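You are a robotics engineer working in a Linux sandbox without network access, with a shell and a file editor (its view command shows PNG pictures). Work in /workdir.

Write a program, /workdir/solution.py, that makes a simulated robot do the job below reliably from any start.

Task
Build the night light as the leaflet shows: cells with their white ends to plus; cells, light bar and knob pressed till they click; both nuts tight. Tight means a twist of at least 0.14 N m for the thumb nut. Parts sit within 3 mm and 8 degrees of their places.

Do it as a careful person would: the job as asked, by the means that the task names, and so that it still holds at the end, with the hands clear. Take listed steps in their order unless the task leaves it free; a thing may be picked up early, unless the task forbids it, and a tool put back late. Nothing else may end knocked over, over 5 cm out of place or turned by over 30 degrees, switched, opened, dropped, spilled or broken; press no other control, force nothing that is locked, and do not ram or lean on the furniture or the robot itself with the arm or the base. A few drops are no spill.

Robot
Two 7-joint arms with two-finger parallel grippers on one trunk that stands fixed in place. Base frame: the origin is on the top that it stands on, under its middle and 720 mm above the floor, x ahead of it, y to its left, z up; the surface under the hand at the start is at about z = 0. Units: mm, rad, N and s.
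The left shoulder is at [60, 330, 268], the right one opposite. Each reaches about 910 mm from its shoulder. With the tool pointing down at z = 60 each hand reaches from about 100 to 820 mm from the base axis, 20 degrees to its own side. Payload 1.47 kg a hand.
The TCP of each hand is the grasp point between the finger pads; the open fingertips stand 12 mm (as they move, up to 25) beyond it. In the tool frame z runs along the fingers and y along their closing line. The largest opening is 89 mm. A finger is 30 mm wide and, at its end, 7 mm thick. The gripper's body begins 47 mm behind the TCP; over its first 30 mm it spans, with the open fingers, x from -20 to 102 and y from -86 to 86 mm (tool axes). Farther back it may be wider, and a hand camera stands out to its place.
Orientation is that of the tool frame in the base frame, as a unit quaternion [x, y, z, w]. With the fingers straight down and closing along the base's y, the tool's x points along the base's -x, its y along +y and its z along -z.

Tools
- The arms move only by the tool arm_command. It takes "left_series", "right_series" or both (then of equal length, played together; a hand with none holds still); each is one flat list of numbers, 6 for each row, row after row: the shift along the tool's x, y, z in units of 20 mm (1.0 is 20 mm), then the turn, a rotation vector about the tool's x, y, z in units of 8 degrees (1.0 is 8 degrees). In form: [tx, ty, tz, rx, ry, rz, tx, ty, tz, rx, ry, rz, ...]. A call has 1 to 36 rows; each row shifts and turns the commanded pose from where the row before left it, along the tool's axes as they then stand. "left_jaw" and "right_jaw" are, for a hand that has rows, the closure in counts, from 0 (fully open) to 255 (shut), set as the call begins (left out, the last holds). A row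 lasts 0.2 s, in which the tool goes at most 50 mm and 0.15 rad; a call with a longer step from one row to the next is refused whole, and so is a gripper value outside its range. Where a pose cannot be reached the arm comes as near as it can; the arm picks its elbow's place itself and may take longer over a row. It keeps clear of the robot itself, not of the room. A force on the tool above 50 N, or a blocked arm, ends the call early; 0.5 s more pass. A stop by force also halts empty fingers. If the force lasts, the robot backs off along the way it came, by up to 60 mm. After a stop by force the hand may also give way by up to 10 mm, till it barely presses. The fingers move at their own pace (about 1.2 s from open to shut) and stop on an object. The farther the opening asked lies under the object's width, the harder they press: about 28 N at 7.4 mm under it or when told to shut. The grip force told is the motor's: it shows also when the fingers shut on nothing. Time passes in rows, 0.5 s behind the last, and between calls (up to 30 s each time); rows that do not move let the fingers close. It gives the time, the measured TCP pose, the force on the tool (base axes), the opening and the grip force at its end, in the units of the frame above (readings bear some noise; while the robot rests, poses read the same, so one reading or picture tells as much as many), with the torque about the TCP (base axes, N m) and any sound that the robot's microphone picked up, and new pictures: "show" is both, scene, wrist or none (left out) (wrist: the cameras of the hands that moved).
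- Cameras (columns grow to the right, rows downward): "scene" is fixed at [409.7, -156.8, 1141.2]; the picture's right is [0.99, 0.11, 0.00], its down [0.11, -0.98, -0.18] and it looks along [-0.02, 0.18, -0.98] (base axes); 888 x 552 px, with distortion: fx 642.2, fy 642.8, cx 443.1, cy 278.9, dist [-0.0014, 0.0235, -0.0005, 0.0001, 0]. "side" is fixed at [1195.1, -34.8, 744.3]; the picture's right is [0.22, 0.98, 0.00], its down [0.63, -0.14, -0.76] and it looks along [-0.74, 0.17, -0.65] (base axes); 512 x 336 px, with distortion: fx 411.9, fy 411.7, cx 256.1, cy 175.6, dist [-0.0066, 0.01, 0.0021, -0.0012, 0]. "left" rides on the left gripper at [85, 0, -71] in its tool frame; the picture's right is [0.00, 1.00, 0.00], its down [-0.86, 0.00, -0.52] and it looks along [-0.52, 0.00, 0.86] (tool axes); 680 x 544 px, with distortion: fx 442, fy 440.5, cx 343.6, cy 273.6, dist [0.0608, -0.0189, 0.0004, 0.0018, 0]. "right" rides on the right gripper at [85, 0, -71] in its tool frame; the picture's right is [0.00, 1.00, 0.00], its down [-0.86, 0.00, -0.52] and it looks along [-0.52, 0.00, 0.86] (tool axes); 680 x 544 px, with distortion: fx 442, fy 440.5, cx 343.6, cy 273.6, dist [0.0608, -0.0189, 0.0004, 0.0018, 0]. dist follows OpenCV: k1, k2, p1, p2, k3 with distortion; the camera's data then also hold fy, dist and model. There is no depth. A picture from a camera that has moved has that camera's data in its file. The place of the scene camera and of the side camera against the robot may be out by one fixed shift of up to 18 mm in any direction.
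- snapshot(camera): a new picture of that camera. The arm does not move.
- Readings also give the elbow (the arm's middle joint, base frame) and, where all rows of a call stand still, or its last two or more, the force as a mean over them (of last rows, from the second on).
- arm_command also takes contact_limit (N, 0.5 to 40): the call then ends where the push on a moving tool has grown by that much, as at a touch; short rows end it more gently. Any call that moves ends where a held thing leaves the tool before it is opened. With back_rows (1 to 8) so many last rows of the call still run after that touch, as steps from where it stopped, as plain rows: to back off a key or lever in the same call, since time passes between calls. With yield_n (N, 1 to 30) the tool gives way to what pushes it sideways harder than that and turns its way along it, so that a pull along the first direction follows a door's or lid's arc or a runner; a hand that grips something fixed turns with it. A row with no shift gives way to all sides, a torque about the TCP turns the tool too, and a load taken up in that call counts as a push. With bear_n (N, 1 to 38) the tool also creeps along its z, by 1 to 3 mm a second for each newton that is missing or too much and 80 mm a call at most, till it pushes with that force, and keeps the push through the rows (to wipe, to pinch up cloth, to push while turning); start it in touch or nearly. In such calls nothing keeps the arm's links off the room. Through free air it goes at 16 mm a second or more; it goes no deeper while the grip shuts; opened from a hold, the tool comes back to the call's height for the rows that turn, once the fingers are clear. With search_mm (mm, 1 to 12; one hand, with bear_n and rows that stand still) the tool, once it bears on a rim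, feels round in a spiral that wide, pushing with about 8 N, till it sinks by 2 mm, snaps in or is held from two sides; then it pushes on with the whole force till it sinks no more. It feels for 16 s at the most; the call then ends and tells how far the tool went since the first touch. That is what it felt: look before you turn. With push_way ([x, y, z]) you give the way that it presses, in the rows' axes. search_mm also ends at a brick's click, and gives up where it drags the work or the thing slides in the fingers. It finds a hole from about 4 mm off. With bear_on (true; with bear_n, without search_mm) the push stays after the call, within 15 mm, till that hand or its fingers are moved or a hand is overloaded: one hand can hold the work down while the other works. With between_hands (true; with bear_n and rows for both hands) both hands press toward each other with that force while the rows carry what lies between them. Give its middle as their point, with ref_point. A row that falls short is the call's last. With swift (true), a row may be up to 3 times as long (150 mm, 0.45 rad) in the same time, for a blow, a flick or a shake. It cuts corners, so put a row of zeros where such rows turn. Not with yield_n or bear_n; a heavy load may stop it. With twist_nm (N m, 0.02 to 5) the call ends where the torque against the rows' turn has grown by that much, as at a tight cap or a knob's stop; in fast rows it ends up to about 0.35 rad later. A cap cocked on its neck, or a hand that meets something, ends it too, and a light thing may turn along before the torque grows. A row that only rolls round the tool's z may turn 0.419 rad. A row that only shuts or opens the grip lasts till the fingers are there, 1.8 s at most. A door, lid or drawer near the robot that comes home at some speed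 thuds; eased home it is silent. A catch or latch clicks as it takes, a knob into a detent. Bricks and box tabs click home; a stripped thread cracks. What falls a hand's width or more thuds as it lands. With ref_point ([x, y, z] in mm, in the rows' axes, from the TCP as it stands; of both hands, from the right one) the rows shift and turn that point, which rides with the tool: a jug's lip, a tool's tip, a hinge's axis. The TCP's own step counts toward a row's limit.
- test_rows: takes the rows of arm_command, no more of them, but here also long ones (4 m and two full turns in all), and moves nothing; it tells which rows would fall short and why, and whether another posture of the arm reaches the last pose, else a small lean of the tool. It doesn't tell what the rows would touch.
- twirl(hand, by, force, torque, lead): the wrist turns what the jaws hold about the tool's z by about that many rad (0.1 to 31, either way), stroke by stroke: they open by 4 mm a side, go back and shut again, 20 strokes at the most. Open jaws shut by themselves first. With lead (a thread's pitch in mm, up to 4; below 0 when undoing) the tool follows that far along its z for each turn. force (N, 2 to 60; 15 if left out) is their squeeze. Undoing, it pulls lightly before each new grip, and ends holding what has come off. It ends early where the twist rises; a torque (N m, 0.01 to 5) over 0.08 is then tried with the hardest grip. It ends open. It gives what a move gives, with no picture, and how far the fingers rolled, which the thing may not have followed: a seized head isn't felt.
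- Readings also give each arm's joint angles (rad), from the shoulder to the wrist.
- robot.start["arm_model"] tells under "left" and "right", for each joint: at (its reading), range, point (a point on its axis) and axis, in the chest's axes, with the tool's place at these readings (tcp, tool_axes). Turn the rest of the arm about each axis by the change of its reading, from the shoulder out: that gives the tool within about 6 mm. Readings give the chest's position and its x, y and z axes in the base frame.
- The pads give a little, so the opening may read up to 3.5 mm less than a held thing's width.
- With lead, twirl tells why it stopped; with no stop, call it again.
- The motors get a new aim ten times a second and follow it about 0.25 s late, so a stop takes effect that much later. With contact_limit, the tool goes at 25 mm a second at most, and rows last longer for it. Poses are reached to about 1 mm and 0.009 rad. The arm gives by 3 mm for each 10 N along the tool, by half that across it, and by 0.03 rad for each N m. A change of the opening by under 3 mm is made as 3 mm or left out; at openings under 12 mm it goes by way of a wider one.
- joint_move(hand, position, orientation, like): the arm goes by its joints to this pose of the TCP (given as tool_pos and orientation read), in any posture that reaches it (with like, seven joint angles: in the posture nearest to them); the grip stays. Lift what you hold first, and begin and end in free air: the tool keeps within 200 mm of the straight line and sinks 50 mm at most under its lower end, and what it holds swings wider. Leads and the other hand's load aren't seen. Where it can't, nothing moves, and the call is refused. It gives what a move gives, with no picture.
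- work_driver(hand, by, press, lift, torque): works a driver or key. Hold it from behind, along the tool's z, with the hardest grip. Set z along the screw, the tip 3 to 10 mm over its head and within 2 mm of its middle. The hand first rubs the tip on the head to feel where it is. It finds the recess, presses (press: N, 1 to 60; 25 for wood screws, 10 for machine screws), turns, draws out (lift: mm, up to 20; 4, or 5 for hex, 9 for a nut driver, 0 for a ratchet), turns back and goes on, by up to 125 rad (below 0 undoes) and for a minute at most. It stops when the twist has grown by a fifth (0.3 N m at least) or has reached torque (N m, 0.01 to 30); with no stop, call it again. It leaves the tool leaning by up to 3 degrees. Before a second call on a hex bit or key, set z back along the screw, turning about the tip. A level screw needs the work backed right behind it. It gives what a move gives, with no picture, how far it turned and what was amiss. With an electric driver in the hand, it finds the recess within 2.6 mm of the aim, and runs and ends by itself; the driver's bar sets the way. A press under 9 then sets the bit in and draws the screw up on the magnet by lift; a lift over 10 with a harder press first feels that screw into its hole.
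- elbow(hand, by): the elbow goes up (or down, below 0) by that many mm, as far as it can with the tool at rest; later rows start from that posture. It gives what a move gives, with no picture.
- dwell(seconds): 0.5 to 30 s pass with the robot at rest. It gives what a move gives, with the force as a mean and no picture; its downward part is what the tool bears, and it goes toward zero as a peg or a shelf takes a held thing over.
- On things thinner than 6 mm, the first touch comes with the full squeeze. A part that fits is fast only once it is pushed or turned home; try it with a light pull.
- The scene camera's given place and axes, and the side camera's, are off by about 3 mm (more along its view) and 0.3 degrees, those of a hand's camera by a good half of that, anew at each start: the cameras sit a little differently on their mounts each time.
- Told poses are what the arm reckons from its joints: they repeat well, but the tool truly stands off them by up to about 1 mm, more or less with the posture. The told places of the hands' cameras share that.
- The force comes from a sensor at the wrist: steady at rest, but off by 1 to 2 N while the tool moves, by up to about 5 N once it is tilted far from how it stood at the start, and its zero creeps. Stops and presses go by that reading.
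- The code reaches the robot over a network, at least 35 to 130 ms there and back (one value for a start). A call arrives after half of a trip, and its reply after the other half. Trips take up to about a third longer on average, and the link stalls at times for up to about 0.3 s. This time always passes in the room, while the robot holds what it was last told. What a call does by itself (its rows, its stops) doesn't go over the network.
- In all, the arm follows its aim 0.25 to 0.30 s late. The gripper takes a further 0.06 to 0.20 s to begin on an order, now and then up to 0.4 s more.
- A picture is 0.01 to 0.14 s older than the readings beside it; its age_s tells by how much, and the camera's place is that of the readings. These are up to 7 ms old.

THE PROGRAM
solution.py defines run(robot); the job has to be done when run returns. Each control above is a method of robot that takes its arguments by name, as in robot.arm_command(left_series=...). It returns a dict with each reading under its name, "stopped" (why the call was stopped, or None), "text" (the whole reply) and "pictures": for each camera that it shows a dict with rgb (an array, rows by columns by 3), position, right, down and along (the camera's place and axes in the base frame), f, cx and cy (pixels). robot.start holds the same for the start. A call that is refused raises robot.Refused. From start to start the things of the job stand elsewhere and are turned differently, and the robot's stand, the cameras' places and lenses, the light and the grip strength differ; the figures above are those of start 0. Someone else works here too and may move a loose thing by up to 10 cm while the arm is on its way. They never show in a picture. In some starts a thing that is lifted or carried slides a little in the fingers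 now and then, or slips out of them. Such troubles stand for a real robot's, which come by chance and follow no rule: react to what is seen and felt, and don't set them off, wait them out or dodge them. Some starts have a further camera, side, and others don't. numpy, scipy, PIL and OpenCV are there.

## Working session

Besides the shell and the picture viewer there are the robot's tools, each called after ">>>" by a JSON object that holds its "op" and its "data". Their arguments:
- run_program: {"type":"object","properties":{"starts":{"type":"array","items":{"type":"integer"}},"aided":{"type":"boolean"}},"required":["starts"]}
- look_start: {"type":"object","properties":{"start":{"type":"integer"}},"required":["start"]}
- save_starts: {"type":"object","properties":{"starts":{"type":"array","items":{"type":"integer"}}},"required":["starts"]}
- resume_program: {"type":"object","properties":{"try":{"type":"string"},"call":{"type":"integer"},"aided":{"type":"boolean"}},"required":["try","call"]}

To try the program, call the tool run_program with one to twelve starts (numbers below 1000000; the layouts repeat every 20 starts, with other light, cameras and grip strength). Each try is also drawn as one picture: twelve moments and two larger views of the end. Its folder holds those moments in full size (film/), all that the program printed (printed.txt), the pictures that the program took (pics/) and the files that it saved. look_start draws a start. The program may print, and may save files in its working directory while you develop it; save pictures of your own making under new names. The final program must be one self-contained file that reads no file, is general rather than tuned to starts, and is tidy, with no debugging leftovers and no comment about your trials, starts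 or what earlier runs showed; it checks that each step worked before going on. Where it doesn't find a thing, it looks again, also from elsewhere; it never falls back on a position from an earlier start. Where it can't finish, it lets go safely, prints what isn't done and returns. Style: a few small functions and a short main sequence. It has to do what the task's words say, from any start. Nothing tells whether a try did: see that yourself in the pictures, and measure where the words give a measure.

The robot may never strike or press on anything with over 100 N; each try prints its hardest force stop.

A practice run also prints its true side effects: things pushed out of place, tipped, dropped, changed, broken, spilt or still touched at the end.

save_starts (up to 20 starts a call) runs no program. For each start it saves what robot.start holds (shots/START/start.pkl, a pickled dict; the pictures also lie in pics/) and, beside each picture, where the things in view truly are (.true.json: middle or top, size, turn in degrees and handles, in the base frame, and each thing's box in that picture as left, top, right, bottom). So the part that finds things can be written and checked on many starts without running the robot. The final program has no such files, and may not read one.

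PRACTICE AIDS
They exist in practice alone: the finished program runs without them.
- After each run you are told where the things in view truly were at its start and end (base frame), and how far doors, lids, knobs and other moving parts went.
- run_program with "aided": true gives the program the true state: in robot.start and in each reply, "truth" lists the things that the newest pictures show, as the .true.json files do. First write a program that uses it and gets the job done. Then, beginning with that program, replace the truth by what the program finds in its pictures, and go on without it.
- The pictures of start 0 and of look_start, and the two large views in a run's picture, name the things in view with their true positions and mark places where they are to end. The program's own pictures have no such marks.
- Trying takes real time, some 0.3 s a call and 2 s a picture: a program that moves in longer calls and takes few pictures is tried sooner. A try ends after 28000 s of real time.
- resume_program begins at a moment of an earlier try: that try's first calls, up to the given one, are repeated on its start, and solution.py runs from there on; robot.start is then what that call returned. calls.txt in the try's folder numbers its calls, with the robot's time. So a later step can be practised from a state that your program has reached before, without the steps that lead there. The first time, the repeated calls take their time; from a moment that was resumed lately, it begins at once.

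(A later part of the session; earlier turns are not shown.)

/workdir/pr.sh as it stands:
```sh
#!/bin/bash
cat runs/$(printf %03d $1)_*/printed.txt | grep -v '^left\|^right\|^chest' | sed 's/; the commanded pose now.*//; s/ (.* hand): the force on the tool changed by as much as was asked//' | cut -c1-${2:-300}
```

```bash
cd /workdir; ./pr.sh 7 | grep -v 'go err.*F \[.0\.[0-9 ]* .0\.[0-9 ]* .0\.[0-9 ]*\] M \[[^]]*\] $' | head -60; ls runs/007*/pics | grep png | tr '\n' ' '
```

```text
  13.0 r go err [ 0.4 -0.4 -0.5] [385.4  99.6  76.2] gap 72.0 gf 0.0 F [0.  0.3 0.2] M [-0.03, 0.0, 0.0] 
  13.9 r go err [ 0.4 -0.3 -0.1] [385.4  99.7  76.6] gap 72.0 gf 0.0 F [0.  0.4 0.2] M [-0.05, 0.0, 0.0] 
  14.9 r go err [-0.7  0.5  0.8] [384.3 100.5  77.5] gap 72.0 gf 0.1 F [0.  0.1 0.3] M [-0.01, -0.01, 0.0] 
  17.5 r go err [-0.1 -0.3 -0.6] [384.9  99.7  51.1] gap 72.0 gf 0.0 F [0.2 0.2 0.4] M [-0.03, 0.02, 0.01] 
  19.2 r grip [384.9  99.9  51.1] gap 57.6 gf 27.7 F [ 0.  -0.1  0.4] M [0.06, -0.01, 0.01] 
  20.8 r go err [0.  0.4 0.3] [385.  100.4  82. ] gap 57.6 gf 27.3 F [ 0.2  0.2 -1.2] M [-0.02, 0.02, 0.0] 
  22.0 r go err [0.4 0.  0.1] [385.4 100.  141.8] gap 57.6 gf 27.1 F [ 0.2  0.3 -1.2] M [-0.04, 0.03, 0.01] 
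  24.4 r go err [ 0.1 -0.2 -0.1] [502.1  99.8 116.6] gap 57.6 gf 27.7 F [ 0.2  0.1 -1.1] M [-0.01, 0.03, 0.01] 
  35.0 r go err [1.3 1.2 4.5] [501.8 100.1  61.2] gap 57.6 gf 28.0 F [0.9 1.2 6.7] M [-0.18, 0.09, 0.0] 
  37.7 r grip [501.9 100.3  60.4] gap 72.0 gf 0.1 F [0.3 0.  0.2] M [0.01, 0.04, 0.01] 
  40.1 r go err [-0.2 -0.2 -0.2] [501.8  99.8 141.5] gap 72.0 gf 0.0 F [0.3 0.  0.1] M [0.0, 0.05, 0.01] 
[('slotted cover', [502.0, 101.0, 39.0], 90.0, 0, [20.0, 58.0]), ('night light base', [520.0, 100.0, 39.0], 90.0, 0, [10.0, 68.0])]
  41.1 r go err [-0.2 -0.1 -0.5] [501.8  99.9 141.2] gap 72.0 gf 0.0 F [0.3 0.1 0.2] M [0.0, 0.04, 0.01] 
  43.6 r go err [ 0.1  0.2 -0.6] [ 440.1 -216.8  130.7] gap 32.0 gf 0.0 F [0.4 0.  0. ] M [0.0, 0.05, 0.0] 
  44.8 r go err [-0.1  0.1  0.3] [ 439.9 -216.9   56.6] gap 32.0 gf 0.0 F [0.1 0.1 0.2] M [0.0, 0.01, 0.01] 
  46.4 r go err [-0.5  0.6 -0.3] [ 439.5 -216.4   31. ] gap 32.0 gf 0.1 F [0.4 0.  0.3] M [0.01, 0.05, 0.0] 
  47.8 r grip [ 439.4 -216.4   31. ] gap 20.8 gf 27.6 F [ 0.1 -0.2  0.1] M [0.04, 0.01, 0.01] 
  50.5 r go err [0.4 0.1 0.1] [ 440.4 -216.9  131.4] gap 20.8 gf 27.6 F [0.  0.  0.2] M [0.0, 0.0, 0.0] 
  52.8 l go err [-0.4  0.  -0.7] [519.6 200.  299.3] gap 88.8 gf 0.0 F [1.3 0.3 0. ] M [-0.03, 0.12, -0.16] 
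  56.1 r go err [0.8 0.7 0.2] [520.8  40.7 330.2] gap 20.8 gf 27.7 F [-1.1  0.8  1.8] M [-0.09, 0.05, -0.07] 
  60.5 r go err [-0.1  1.2  0.1] [543.9 101.2 114.4] gap 20.8 gf 28.4 F [0.1 0.  0. ] M [0.0, 0.01, 0.01] 
  61.5 r go err [-0.9 -0.1 13.3] [543.1  99.9  83.6] gap 20.8 gf 27.7 F [-0.2 -0.6  1.8] M [0.05, 0.03, 0.01] stops so far: 1, the hardest at 112 N | stopped in row 2 (right hand): the force on the tool passed its limit at 112 N (the readings are from after the stop); the commanded pose is now the m
  62.4 r go err [ 1.3  0.9 13.2] [545.3 100.9  83.5] gap 20.8 gf 27.3 F [-6.9 -7.1 21.1] M [-0.19, 0.49, 0.05] stops so far: 1, the hardest at 112 N
  63.4 r go err [ 1.8  1.4 13.1] [545.8 101.4  83.4] gap 20.8 gf 28.2 F [-9.  -8.8 32.8] M [-0.36, 0.69, 0.07] stops so far: 1, the hardest at 112 N
  64.4 r go err [ 2.   1.7 13.1] [546.  101.7  83.4] gap 20.8 gf 27.7 F [-10.6 -10.3  43.9] M [-0.53, 0.91, 0.07] stops so far: 1, the hardest at 112 N
  65.6 r go err [ 2.2  1.5 29.4] [546.2 101.5  83.7] gap 20.8 gf 27.7 F [-0.7 -1.   3.1] M [-0.14, 0.08, 0.01] stops so far: 2, the hardest at 112 N | stopped in row 3 (right hand): the force on the tool passed its limit at 50 N (the readings are from after the stop); the commanded pose is now the m
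  66.8 r go err [0.5 0.6 0.8] [546.4 101.5  83.5] gap 20.8 gf 27.9 F [-1.  -1.4  5.2] M [-0.1, 0.13, 0.0] stops so far: 2, the hardest at 112 N
  68.2 r go err [1.  1.6 3.4] [546.1 101.4  83.6] gap 20.8 gf 27.7 F [-1.2 -0.4  7. ] M [-0.11, 0.1, 0.0] stops so far: 2, the hardest at 112 N
  69.8 r go err [2.4 2.4 7.6] [545.9 101.4  83.8] gap 20.8 gf 27.9 F [ 1.1  1.4 10.2] M [-0.14, 0.12, -0.01] stops so far: 2, the hardest at 112 N
  71.3 r go err [ 3.1  2.7 11.5] [545.9 101.4  83.7] gap 20.8 gf 27.7 F [ 0.5  0.2 15. ] M [-0.2, 0.2, 0.0] stops so far: 2, the hardest at 112 N
  72.9 r go err [ 3.9  3.5 15.1] [545.9 101.4  83.7] gap 20.8 gf 27.9 F [-0.2 -0.7 20.1] M [-0.32, 0.29, 0.0] stops so far: 2, the hardest at 112 N
  74.5 r go err [ 4.8  4.5 18.2] [546.1 101.4  83.7] gap 20.8 gf 27.9 F [-1.5 -0.7 24.1] M [-0.39, 0.38, 0.0] stops so far: 2, the hardest at 112 N
  76.1 r go err [ 6.   5.3 21.5] [545.9 101.4  83.7] gap 20.8 gf 28.0 F [ 0.  -0.6 27.4] M [-0.39, 0.39, 0.01] stops so far: 2, the hardest at 112 N
  77.7 r go err [ 6.7  6.4 25.2] [545.9 101.4  83.8] gap 20.8 gf 28.2 F [-0.7 -0.5 32. ] M [-0.46, 0.45, 0.0] stops so far: 2, the hardest at 112 N
  79.2 r go err [ 7.7  7.1 28.4] [545.8 101.3  83.8] gap 20.8 gf 27.6 F [-0.7  0.  35.3] M [-0.48, 0.49, -0.01] stops so far: 2, the hardest at 112 N
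  84.0 r go err [1.1 1.1 1.9] [545.6 101.2  83.8] gap 20.8 gf 28.0 F [1.8 1.2 4.2] M [-0.03, 0.03, 0.0] stops so far: 2, the hardest at 112 N
  85.4 r grip [545.6 101.1  83.6] gap 29.6 gf 0.0 F [0.1 0.  0. ] M [0.0, 0.01, 0.0] stops so far: 2, the hardest at 112 N
  86.6 r go err [ 0.  -0.1 -0.4] [544.5 100.  111.5] gap 29.6 gf 0.0 F [ 0.   0.1 -0.1] M [-0.01, 0.0, 0.0] stops so far: 2, the hardest at 112 N
  87.6 r go err [-0.2 -0.2 -0.6] [543.8  99.8 133.7] gap 29.6 gf 0.0 F [0.1 0.1 0.3] M [-0.01, 0.02, 0.01] stops so far: 2, the hardest at 112 N
[('dimmer knob', [552.0, 102.0, 32.0], 161.0, 0, [24.0, 40.0]), ('night light base', [522.0, 102.0, 39.0], 90.0, 0, [10.0, 68.0])]
  89.5 r go err [-1.1 -0.1  0.5] [ 598.9 -150.1  200.5] gap 29.6 gf 0.2 F [0.2 0.1 0.1] M [-0.01, 0.02, 0.0] stops so far: 2, the hardest at 112 N
  90.5 l go err [ 0.6  0.3 -1.4] [450.6 450.3 338.6] gap 88.8 gf 0.1 F [ 0.1 -0.2  0. ] M [0.03, 0.01, 0.0] stops so far: 2, the hardest at 112 N
  92.7 l go err [ 0.6 -1.  -0.9] [580.6 304.  189.3] gap 20.0 gf 0.0 F [ 0.1 -0.2 -0.2] M [0.04, 0.02, 0.0] stops so far: 2, the hardest at 112 N
  94.0 l go err [ 0.4 -0.8 -0.9] [580.4 304.2  84.3] gap 20.0 gf 0.0 F [0.3 0.  0.2] M [0.01, 0.05, 0.0] stops so far: 2, the hardest at 112 N
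  95.0 l go err [ 0.1  0.2 -0.9] [580.1 305.2  84.3] gap 20.0 gf 0.1 F [ 0.2 -0.1  0.2] M [0.02, 0.02, 0.0] stops so far: 2, the hardest at 112 N
  96.7 l go err [ 0.1 -0.1 -0.2] [580.1 304.9  60. ] gap 20.0 gf 0.0 F [ 0.1  0.  -0.1] M [0.01, 0.01, 0.0] stops so far: 2, the hardest at 112 N
  98.0 l grip [579.6 304.9  59.6] gap 4.0 gf 25.8 F [-1.1 -0.1  0.1] M [0.03, 0.1, -0.04] stops so far: 2, the hardest at 112 N
  99.6 l go err [ 0.1 -0.3  0.2] [580.1 304.7  90.4] gap 4.0 gf 26.0 F [ 0.1 -0.1 -0.1] M [0.03, 0.02, 0.0] stops so far: 2, the hardest at 112 N
 101.0 l go err [-0.1 -0.4  0. ] [579.9 304.6 190.2] gap 4.0 gf 25.4 F [ 0.1 -0.1 -0.2] M [0.02, 0.02, -0.01] stops so far: 2, the hardest at 112 N
 102.8 l go err [-0.8 -0.5  0.6] [518.2 101.5 218.8] gap 4.0 gf 26.1 F [ 0.4 -0.4 -0.1] M [0.05, 0.05, 0.0] stops so far: 2, the hardest at 112 N
 103.9 l go err [-0.6  0.7  0.1] [518.4 102.7 138.3] gap 4.0 gf 25.5 F [ 0.1 -0.1 -0.1] M [0.01, 0.02, 0.0] stops so far: 2, the hardest at 112 N
 105.6 r go err [ -36.1 -107.2   20.5] [643.9  -7.2 170.5] gap 29.6 gf 0.0 F [ 0.2  0.1 -0.5] M [0.01, 0.03, 0.0] right hand out of reach, approached as far as the arm can: row 4 (row 4: the arm is stretched; short by 26.0 mm and 0.035 rad) | stops so far: 2, the hardest at 112 N
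 108.0 r go err [ -41.7 -107.5   11. ] [ 558.3 -257.5  211. ] gap 29.6 gf 0.1 F [-0.2  0.3  0.3] M [-0.04, -0.02, 0.0] stops so far: 2, the hardest at 112 N
 109.0 l go err [-0.8  0.4  0.1] [518.2 102.4 113.3] gap 4.0 gf 25.8 F [ 0.3 -0.2 -0.3] M [0.05, 0.05, 0.0] stops so far: 2, the hardest at 112 N
 110.0 l go err [ 0.4 -0.3  0. ] [519.4 101.7 113.2] gap 4.0 gf 25.8 F [ 0.1 -0.2 -0.1] M [0.04, 0.02, 0.0] stops so far: 2, the hardest at 112 N
 110.9 l go err [ 0.3 -0.3  0. ] [519.3 101.7 113.2] gap 4.0 gf 25.5 F [ 0.2 -0.2 -0.2] M [0.04, 0.04, 0.0] stops so far: 2, the hardest at 112 N
 111.9 l go err [-0.9  0.6 -0.2] [518.1 102.6 113. ] gap 4.0 gf 26.1 F [ 0.1 -0.3  0. ] M [0.05, 0.02, 0.0] stops so far: 2, the hardest at 112 N
 116.0 l go err [-0.1  0.   5. ] [518.9 102.   99.2] gap 4.0 gf 26.2 F [ 0.3 -0.2  0.7] M [0.06, 0.05, 0.01] stops so far: 2, the hardest at 112 N | stopped in row 17
 117.2 l grip [518.8 102.   99.1] gap 12.0 gf 0.1 F [ 0.2 -0.2  0.1] M [0.03, 0.03, 0.0] stops so far: 2, the hardest at 112 N
 118.6 l go err [-0.8  0.2 -0.1] [518.1 102.2 159.1] gap 12.0 gf 0.0 F [0.  0.1 0. ] M [-0.01, 0.01, 0.0] stops so far: 2, the hardest at 112 N
000_left.png 000_right.png 000_scene.png 000_side.png 010_right.png 015_right.png 019_right.png 022_right.png 028_right.png 033_right.png 038_right.png 042_left.png 050_right.png 051_right.png 068_right.png 075_left.png 080_left.png 084_right.png 091_left.png 092_left.png 096_left.png 105_left.png 110_left.png 113_right.png 119_left.png 120_left.png 124_left.png 130_left.png 134_left.png 138_right.png 145_left.png 146_left.png 149_left.png 
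```

```bash
cd /workdir; ls; ls dev runs
```

```text
dev
mont.py
pics
pr.sh
runs
shots
solution.py
start0
truth.py
v
dev:
base3.pkl
g1.py
g2.py
g3.py
kin.py
meas.py
x1.py
x2.py
x3.py
x4.py
x5.py
xlib.py
xlib2.py

runs:
003_start6
004_start6
005_start12
006_start6
007_start26
```

```bash
cd /workdir; cat dev/meas.py; cat dev/xlib2.py; cat dev/x5.py; cat dev/kin.py; cat truth.py mont.py pr.sh
```

```text
import numpy as np, cv2, json, glob
from scipy.spatial.transform import Rotation as Rot
from scipy.optimize import least_squares
def pose(p=(0,0,0), r=(0,0,0)):
    T=np.eye(4); T[:3,:3]=Rot.from_rotvec(np.array(r,float)).as_matrix(); T[:3,3]=p; return T
def apply(T,P): return np.asarray(P,float)@T[:3,:3].T+T[:3,3]
inv=np.linalg.inv
def loadpic(run,n,cam='right'):
    d=glob.glob(f'/workdir/runs/{run:03d}_*')[0] if isinstance(run,int) else run
    j=json.load(open(f'{d}/pics/{n:03d}_{cam}.json')); j['rgb']=cv2.imread(f'{d}/pics/{n:03d}_{cam}.png')[:,:,::-1].copy(); return j
class V:
    def __init__(s,j):
        s.j=j; s.rgb=j['rgb']; s.told=np.eye(4)
        s.told[:3,:3]=Rot.from_matrix(np.column_stack([j['right'],j['down'],j['along']])).as_matrix(); s.told[:3,3]=j['position']; s.T=s.told
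        s.f=np.array([j['f'],j['fy']]); s.c=np.array([j['cx'],j['cy']]); s.d=np.array(j['dist'],float)
    def project(s,P,T=None):
        T=s.T if T is None else T
        q=(np.asarray(P,float)-T[:3,3])@T[:3,:3]; x=q[...,0]/q[...,2]; y=q[...,1]/q[...,2]; r=x*x+y*y
        k1,k2,p1,p2,k3=s.d; g=1+r*(k1+r*(k2+r*k3))
        return np.stack([x*g+2*p1*x*y+p2*(r+2*x*x),y*g+p1*(r+2*y*y)+2*p2*x*y],-1)*s.f+s.c
    def ray(s,px):
        K=np.array([[s.f[0],0,s.c[0]],[0,s.f[1],s.c[1]],[0,0,1]])
        u=cv2.undistortPoints(np.array(px,float).reshape(-1,1,2),K,s.d).reshape(-1,2)
        d=np.column_stack([u,np.ones(len(u))])@s.T[:3,:3].T; return d/np.linalg.norm(d,axis=1)[:,None]
    def onz(s,px,z):
        d=s.ray(px); return s.T[:3,3]+d*((z-s.T[2,3])/d[:,2])[:,None]
def tri(obs):
    A=np.zeros((3,3)); b=np.zeros(3)
    for v,px in obs:
        d=v.ray(px)[0]; M=np.eye(3)-np.outer(d,d); A+=M; b+=M@v.T[:3,3]
    return np.linalg.solve(A,b)
def ortho(v,T,xr,yr,res):
    x=np.arange(xr[0],xr[1],res); y=np.arange(yr[1],yr[0],-res); X,Y=np.meshgrid(x,y)
    p=v.project(apply(T,np.stack([X,Y,0*X],-1))).astype(np.float32)
    return cv2.remap(v.rgb,p[...,0],p[...,1],cv2.INTER_CUBIC)[:,:,::-1].copy()
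def grid(im,xr,yr,res,step=10):
    for x in np.arange(np.ceil(xr[0]/step)*step,xr[1],step):
        c=int(round((x-xr[0])/res)); im[::4,min(c,im.shape[1]-1)]=(0,255,255); cv2.putText(im,f'{x:.0f}',(c+1,10),0,0.35,(0,255,255),1)
    for y in np.arange(np.ceil(yr[0]/step)*step,yr[1],step):
        r=int(round((yr[1]-y)/res)); im[min(r,im.shape[0]-1),::4]=(0,255,255); cv2.putText(im,f'{y:.0f}',(1,r-2),0,0.35,(0,255,255),1)
    return im
SH={'white':lambda r,g,b:np.minimum(np.minimum(r,g),b),'dark':lambda r,g,b:-(r+g+b)/3,'walnut':lambda r,g,b:r-(g+b)/2,
 'green':lambda r,g,b:g-r,'yellow':lambda r,g,b:(r+g)/2-b,'blue':lambda r,g,b:b-r,'light':lambda r,g,b:(r+g+b)/3,'grey':lambda r,g,b:b-r}
def shade(v,k):
    if not hasattr(v,'ch'): v.ch={}
    if k not in v.ch: v.ch[k]=cv2.GaussianBlur(SH[k](*np.moveaxis(v.rgb.astype(np.float32),2,0)),(0,0),0.7)
    return v.ch[k]
def rect(x,y,z,w,h): return np.array([[x+a*w/2,y+b*h/2,z] for a,b in((-1,-1),(1,-1),(1,1),(-1,1))],float)
def disc(x,y,z,r,n=32):
    a=np.arange(n)*2*np.pi/n; return np.column_stack([x+r*np.cos(a),y+r*np.sin(a),np.full(n,z)])
def outline(v,P,T,step=3):
    q=v.project(P,T); h=cv2.convexHull(q.astype(np.float32),returnPoints=False).ravel(); h2=np.roll(h,-1)
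    e=q[h2]-q[h]; L=np.linalg.norm(e,axis=1); cum=np.r_[0,np.cumsum(L)]
    t=np.arange(step/2,cum[-1],max(step,cum[-1]/150)); k=np.searchsorted(cum,t)-1; f=(t-cum[k])/L[k]
    n=np.column_stack([e[k,1],-e[k,0]])/L[k,None]
    ok=(L[k]<6)|((f*L[k]>1.5)&((1-f)*L[k]>1.5)) if len(P)>8 else ((f*L[k]>1.5)&((1-f)*L[k]>1.5))
    return h[k][ok],h2[k][ok],f[ok],n[ok]
def edges(img,p,n,r):
    s=np.arange(-r-1,r+1.01,0.5); g=(p[:,None]+s[None,:,None]*n[:,None]).astype(np.float32)
    pr=cv2.remap(img,g[...,0],g[...,1],cv2.INTER_CUBIC,borderValue=np.nan)
    d=np.nan_to_num(pr[:,:-2]-pr[:,2:]); s=s[1:-1]
    k=np.argmax((d*np.exp(-0.5*(s/r)**2))[:,1:-1],1)+1; i=np.arange(len(k))
    a,b,c=d[i,k-1],d[i,k],d[i,k+1]; ok=(b>=a)&(b>=c)&(b>2)
    t=s[k]+0.5*np.clip((a-c)/np.minimum(2*(a-2*b+c),-1e-6),-.5,.5)
    return p+t[:,None]*n,np.where(ok,np.minimum(b/10,1),0)
def fitfree(vs,model,p0,free,ranges=(6,3,2,2),cal=None,freecal=False,mask=None,draw=None):
    p=dict(p0); c=np.zeros(6) if cal is None else np.array(cal)
    for r in ranges:
        obs=[]; pat=model(p)
        for v in vs:
            T=v.told@pose(c[:3],c[3:])
            for m,(P,k) in enumerate(pat):
                i,j,f,n=outline(v,P,T)
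                if not len(i): continue
                X=P[i]+f[:,None]*(P[j]-P[i]); q0=v.project(X,T); q,w=edges(shade(v,k),q0,n,r); ok=w>0.2
                if mask: ok&=mask(v,q0)
                if ok.any(): obs.append((v,m,i[ok],j[ok],f[ok],n[ok],q[ok],w[ok]))
        def res(x):
            pp=dict(p); pp.update(zip(free,x)); pat=model(pp); cc=x[len(free):] if freecal else c; C=pose(cc[:3],cc[3:])
            out=[]
            for v,m,i,j,f,n,q,w in obs:
                P=pat[m][0]; out.append(w*((v.project(P[i]+f[:,None]*(P[j]-P[i]),v.told@C)-q)*n).sum(1))
            if freecal: out+=[cc[:3]/2*2,cc[3:]/.003*2]
            return np.concatenate(out)
        s=least_squares(res,np.r_[[p[k] for k in free],c if freecal else []],loss='cauchy',f_scale=r/5,x_scale='jac',max_nfev=15)
        p.update(zip(free,s.x)); c=s.x[len(free):] if freecal else c
    print({k:round(float(p[k]),2) for k in free},'cal',c[:3].round(2),np.degrees(c[3:]).round(3),'mad',np.median(abs(s.fun)).round(3),len(s.fun))
    return p,c
def overlay(v,pat,c=np.zeros(6),sc=2):
    im=cv2.resize(v.rgb[:,:,::-1],None,fx=sc,fy=sc,interpolation=cv2.INTER_CUBIC); T=v.told@pose(c[:3],c[3:])
    for P,k in pat:
        i,j,f,n=outline(v,P,T,2)
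        for q in (v.project(P[i]+f[:,None]*(P[j]-P[i]),T)+.5)*sc-.5:
            if 0<=q[0]<im.shape[1]-1 and 0<=q[1]<im.shape[0]-1: im[int(round(q[1])),int(round(q[0]))]=(255,0,255)
    return im
import numpy as np, cv2, pickle, time
from scipy.spatial.transform import Rotation as Rot
inv=np.linalg.inv
def pose(p=(0,0,0), r=(0,0,0)):
    T=np.eye(4); T[:3,:3]=Rot.from_rotvec(np.array(r,float)).as_matrix(); T[:3,3]=p; return T
def down(p,phi,tilt=0.0): return pose(p,[0,0,phi])@pose(r=[np.pi,0,0])@pose(r=[0,tilt,0])
def up(T,h): return pose([0,0,h])@T
def tip(gap): return -29.7+np.sqrt(55**2-((gap-17.5)/2)**2)
def extra(r):
    return ' | '.join(l for l in r['text'].split('\n') if not l.startswith(('left_','right_','chest','clock','left joints','right joints')))[:600]
class Arm:
    def __init__(s,robot,side):
        s.robot=robot; s.side=side; s.take(robot.start); s.aim=s.T.copy()
        s.sh=np.array([60,330 if side=='left' else -330,268.])
    def take(s,r):
        s.r=r; s.T=pose(r[s.side+'_tool_pos'],Rot.from_quat(r[s.side+'_orientation']).as_rotvec())
        s.q=np.array(r[s.side+'_joint angles']); s.gap=r[s.side+'_finger_gap']; s.F=np.array(r[s.side+'_ft_force'])
    def log(s,tag):
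        r=s.r; print(f"{r['clock']:6.1f}",s.side[0],tag,s.T[:3,3].round(1),'gap',s.gap,'gf',r[s.side+'_grasp_force'],'F',s.F,'M',r[s.side+'_moment'],extra(r))
    def rows(s,G,step=45,ang=0.14):
        A=s.aim; az=lambda M:np.arctan2(M[1,1],M[0,1]); bear=lambda M:np.arctan2(*(M[:3,3]-s.sh)[1::-1])
        d=(az(G)-az(A)+np.pi)%(2*np.pi)-np.pi; sg=1 if s.side=='left' else -1
        q7=s.q[6]+sg*(d-bear(G)+bear(A))
        if abs(q7)>3.2: d-=sg*np.sign(q7)*2*np.pi
        rest=Rot.from_matrix((pose(r=[0,0,d])@A)[:3,:3].T@G[:3,:3]).as_rotvec()
        n=int(max(1,np.ceil(np.linalg.norm(G[:3,3]-A[:3,3])/step),np.ceil(np.hypot(d,np.linalg.norm(rest))/ang)))
        out=[]; P=A
        for i in range(1,n+1):
            t=i/n; N=pose(r=[0,0,d*t])@A@pose(r=rest*t); N[:3,3]=A[:3,3]+(G-A)[:3,3]*t; D=inv(P)@N; P=N
            out.append(list(D[:3,3]/20)+list(Rot.from_matrix(D[:3,:3]).as_rotvec()/np.radians(8)))
        return out
    def send(s,rows,gap=None,**k):
        a={s.side+'_series':[float(x) for r in rows for x in r]}
        if gap is not None: a[s.side+'_jaw']=int(np.clip(round(255*(1-gap/88.9)),0,255))
        r=s.robot.arm_command(**a,**k); s.take(r); return r
    def go(s,G,gap=None,step=45,show=None,hold=1,**k):
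        rows=s.rows(G,step)+[[0]*6]*hold
        while rows:
            kk=dict(k)
            if show and len(rows)<=36: kk['show']=show
            r=s.send(rows[:36],gap,**kk); rows=rows[36:]
            if r['stopped']: break
        s.aim=s.T.copy() if r['stopped'] else G.copy()
        s.log(f'go err {(s.T-G)[:3,3].round(1)}')
        return r
    def exact(s,G,show=None):
        for i in range(4):
            s.go(G)
            if np.linalg.norm((s.T-G)[:2,3])<0.4: break
            s.aim[:3,3]+=0.7*(s.T-s.aim)[:3,3]
        if show: s.robot.snapshot(camera=s.side)
    def grip(s,gap,**k):
        r=s.send([[0]*6],gap,**k); s.log('grip'); return r
    def bear(s,n,rows=5,**k):
        r=s.send([[0]*6]*rows,bear_n=n,**k); s.aim=s.T.copy(); s.log(f'bear {n}'); return r
    def pick(s,G,opening,H=110):
        s.go(up(s.aim,max(0,H+G[2,3]-s.aim[2,3]))); s.go(up(G,H),opening); s.exact(up(G,25),show=True); s.go(G,step=8); s.grip(0); s.go(up(G,30),step=8); s.go(up(G,H),show='wrist')
    def give(s):
        m=s.robot.start['arm_model'][s.side]; T=np.eye(4); pts=[];ax=[]
        for a,p,d in zip(np.array(m['axis']),np.array(m['point']),s.q-m['at']):
            pts.append(T[:3,:3]@p+T[:3,3]); ax.append(T[:3,:3]@a)
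            T=T@pose(p)@pose(r=a*d)@pose(-p)
        J=np.cross(ax,T[:3,:3]@m['tcp']+T[:3,3]-np.array(pts)).T
        return J@np.diag(1e-3/np.array([1500,1500,1000,1000,1000,800,800]))@J.T+np.diag([.15,.15,.3])
    def push(s,n,**k):
        d=-s.give()@(np.array([0,0,n])-s.F); return s.go(pose(d)@s.aim,step=1.5,hold=2,**k)
    def press(s,top=36):
        for n in range(4,top+1,4):
            r=s.push(n)
            if 'heard' in r['text']: break
        s.push(0)
    def rebase(s,h=30,gap=None):
        s.go(up(s.aim,h),gap,hold=2); s.aim=s.T.copy()
def tr(A,name): print([(t['name'],t['centre'],t['yaw'],t['tilt'],t['foot_top_z']) for t in A.r['truth'] if name in t['name'] or 'base' in t['name']])
def run(robot):
    R=Arm(robot,'right'); L=Arm(robot,'left'); pi=np.pi
    L.go(down([450,450,340],pi/2))
    def base(A):
        t=[t for t in A.r['truth'] if 'base' in t['name']][0]; return pose([*t['centre'][:2],10],[0,0,np.radians(t['yaw'])])
    R.pick(down([385,100,30+21.7],pi/2),72,H=90)
    G=base(R)@down([0,18,20+10+21.7],0)
    R.go(up(G,90)); R.exact(up(G,55),show=True); R.go(G,step=1.5,contact_limit=5,show='wrist')
    R.push(8); R.push(0); R.grip(72); R.rebase(); R.go(up(G,80),show='wrist'); tr(R,'cover'); B=base(R)
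    R.pick(down([440,-217,6+25.3],pi/2),32,H=100)
    # show the knob to the left camera
    L.go(down([520,200,300],pi/2,-0.9)); R.go(down([520,40,330],0,0.7)); robot.snapshot(camera='left'); L.go(down([450,450,340],pi/2))
    G=B@down([0,-30,13+6+25.3],-pi/2)@pose([-6,0,0])
    R.go(up(G,60)); R.exact(up(G,16),show=True); R.go(G,step=1,contact_limit=3,show='wrist')
    R.press(); R.grip(30); R.rebase(); R.go(up(G,80),show='wrist'); tr(R,'knob'); B=base(R)
    for name,x,h,v in (('forest',580,25,3),('mountain',495,62,18),('sun',408.5,95,33)):
        R.go(down([600,-150,200],0))
        L.pick(down([x,305,10+h+25.2],pi/2),20,H=130)
        G=B@down([0,v,48-10+h+25.2],0)
        L.go(up(G,120)); L.go(up(G,40))
        R.go(down([680,100,150],0,-0.3),show='wrist'); R.go(down([600,-150,200],0))
        L.exact(up(G,15),show=True); L.go(up(G,-4),step=1,contact_limit=3,show='wrist')
        if L.T[2,3]>G[2,3]+4: L.bear(6,search_mm=3)
        L.grip(12); L.rebase(60); L.go(up(G,110),show='wrist'); tr(L,name)
import numpy as np,pickle
from scipy.spatial.transform import Rotation as Rot
def chain(m,q):
    T=np.eye(4); pts=[];ax=[]
    for a,p,d in zip(np.array(m['axis']),np.array(m['point']),np.array(q)-m['at']):
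        pts.append(T[:3,:3]@p+T[:3,3]); ax.append(T[:3,:3]@a)
        S=np.eye(4); S[:3,:3]=Rot.from_rotvec(a*d).as_matrix(); S[:3,3]=p-S[:3,:3]@p; T=T@S
    return np.array(pts),np.array(ax),T[:3,:3]@m['tcp']+T[:3,3]
if __name__=='__main__':
    m=pickle.load(open('/workdir/shots/12/start.pkl','rb'))['arm_model']['right']
    pts,ax,tcp=chain(m,[1.203, 0.731, -0.572, 1.642, 0.461, 0.908, -1.101]); print(tcp+[0,0,268])
    J=np.cross(ax,tcp-pts).T; K=np.array([1500,1500,1000,1000,1000,800,800])*1e3
    C=J@np.diag(1/K)@J.T; print(C.round(3)); print(C@[-12.1,-8.7,35.6],'seen 2.0 2.7 21.6')
import json,glob,pickle
def truth(s):
    out={}
    for f in glob.glob(f'shots/{s}/pics/*.true.json'):
        for t in json.load(open(f))['things']:
            out[(t['name'],tuple(t['centre']))]=t
    return sorted(out.values(),key=lambda t:t['name'])
if __name__=='__main__':
  for s in range(20):
    d=pickle.load(open(f'shots/{s}/start.pkl','rb'))
    print('==',s,list(d['pictures']),d['left_tool_pos'],d['right_tool_pos'],d['chest position'],d['pictures']['scene']['position'])
    for t in truth(s):
        print('   ',t['name'],t['centre'],t['size'],t['yaw'],t['tilt'],t['foot_top_z'],{k:v for k,v in t.items() if k not in('name','centre','size','yaw','tilt','foot_top_z','box')} or '')
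import sys,cv2,numpy as np
def mont(files,out='v/a.png',cols=3,scale=1.0,crop=None):
    ims=[cv2.imread(f) if isinstance(f,str) else f for f in files]
    if crop: ims=[i[crop[1]:crop[3],crop[0]:crop[2]] for i in ims]
    ims=[cv2.resize(i,None,fx=scale,fy=scale,interpolation=cv2.INTER_CUBIC if scale>1 else cv2.INTER_AREA) for i in ims]
    h=max(i.shape[0] for i in ims); w=max(i.shape[1] for i in ims)
    rows=(len(ims)+cols-1)//cols; M=np.zeros((rows*h,min(cols,len(ims))*w,3),np.uint8)
    for k,i in enumerate(ims):
        M[k//cols*h:k//cols*h+i.shape[0],k%cols*w:k%cols*w+i.shape[1]]=i
        if isinstance(files[k],str): cv2.putText(M,files[k].split('/')[-1][:-4],(k%cols*w+4,k//cols*h+16),0,0.55,(0,255,255),1)
    cv2.imwrite(out,M)
if __name__=='__main__':
    import glob
    d=sys.argv[1]; ids=sys.argv[2].split(','); cols=int(sys.argv[3]) if len(sys.argv)>3 else 3
    sc=float(sys.argv[4]) if len(sys.argv)>4 else 1; crop=list(map(int,sys.argv[5].split(','))) if len(sys.argv)>5 else None
    d=glob.glob(f'runs/{int(d):03d}_*')[0] if d.isdigit() else d
    fs=[]
    for i in ids:
        n,_,c=i.partition(':')
        fs+=sorted(glob.glob(f'{d}/pics/{int(n):03d}_{c}*.png'))
    mont(fs,cols=cols,scale=sc,crop=crop)
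#!/bin/bash
cat runs/$(printf %03d $1)_*/printed.txt | grep -v '^left\|^right\|^chest' | sed 's/; the commanded pose now.*//; s/ (.* hand): the force on the tool changed by as much as was asked//' | cut -c1-${2:-300}
```

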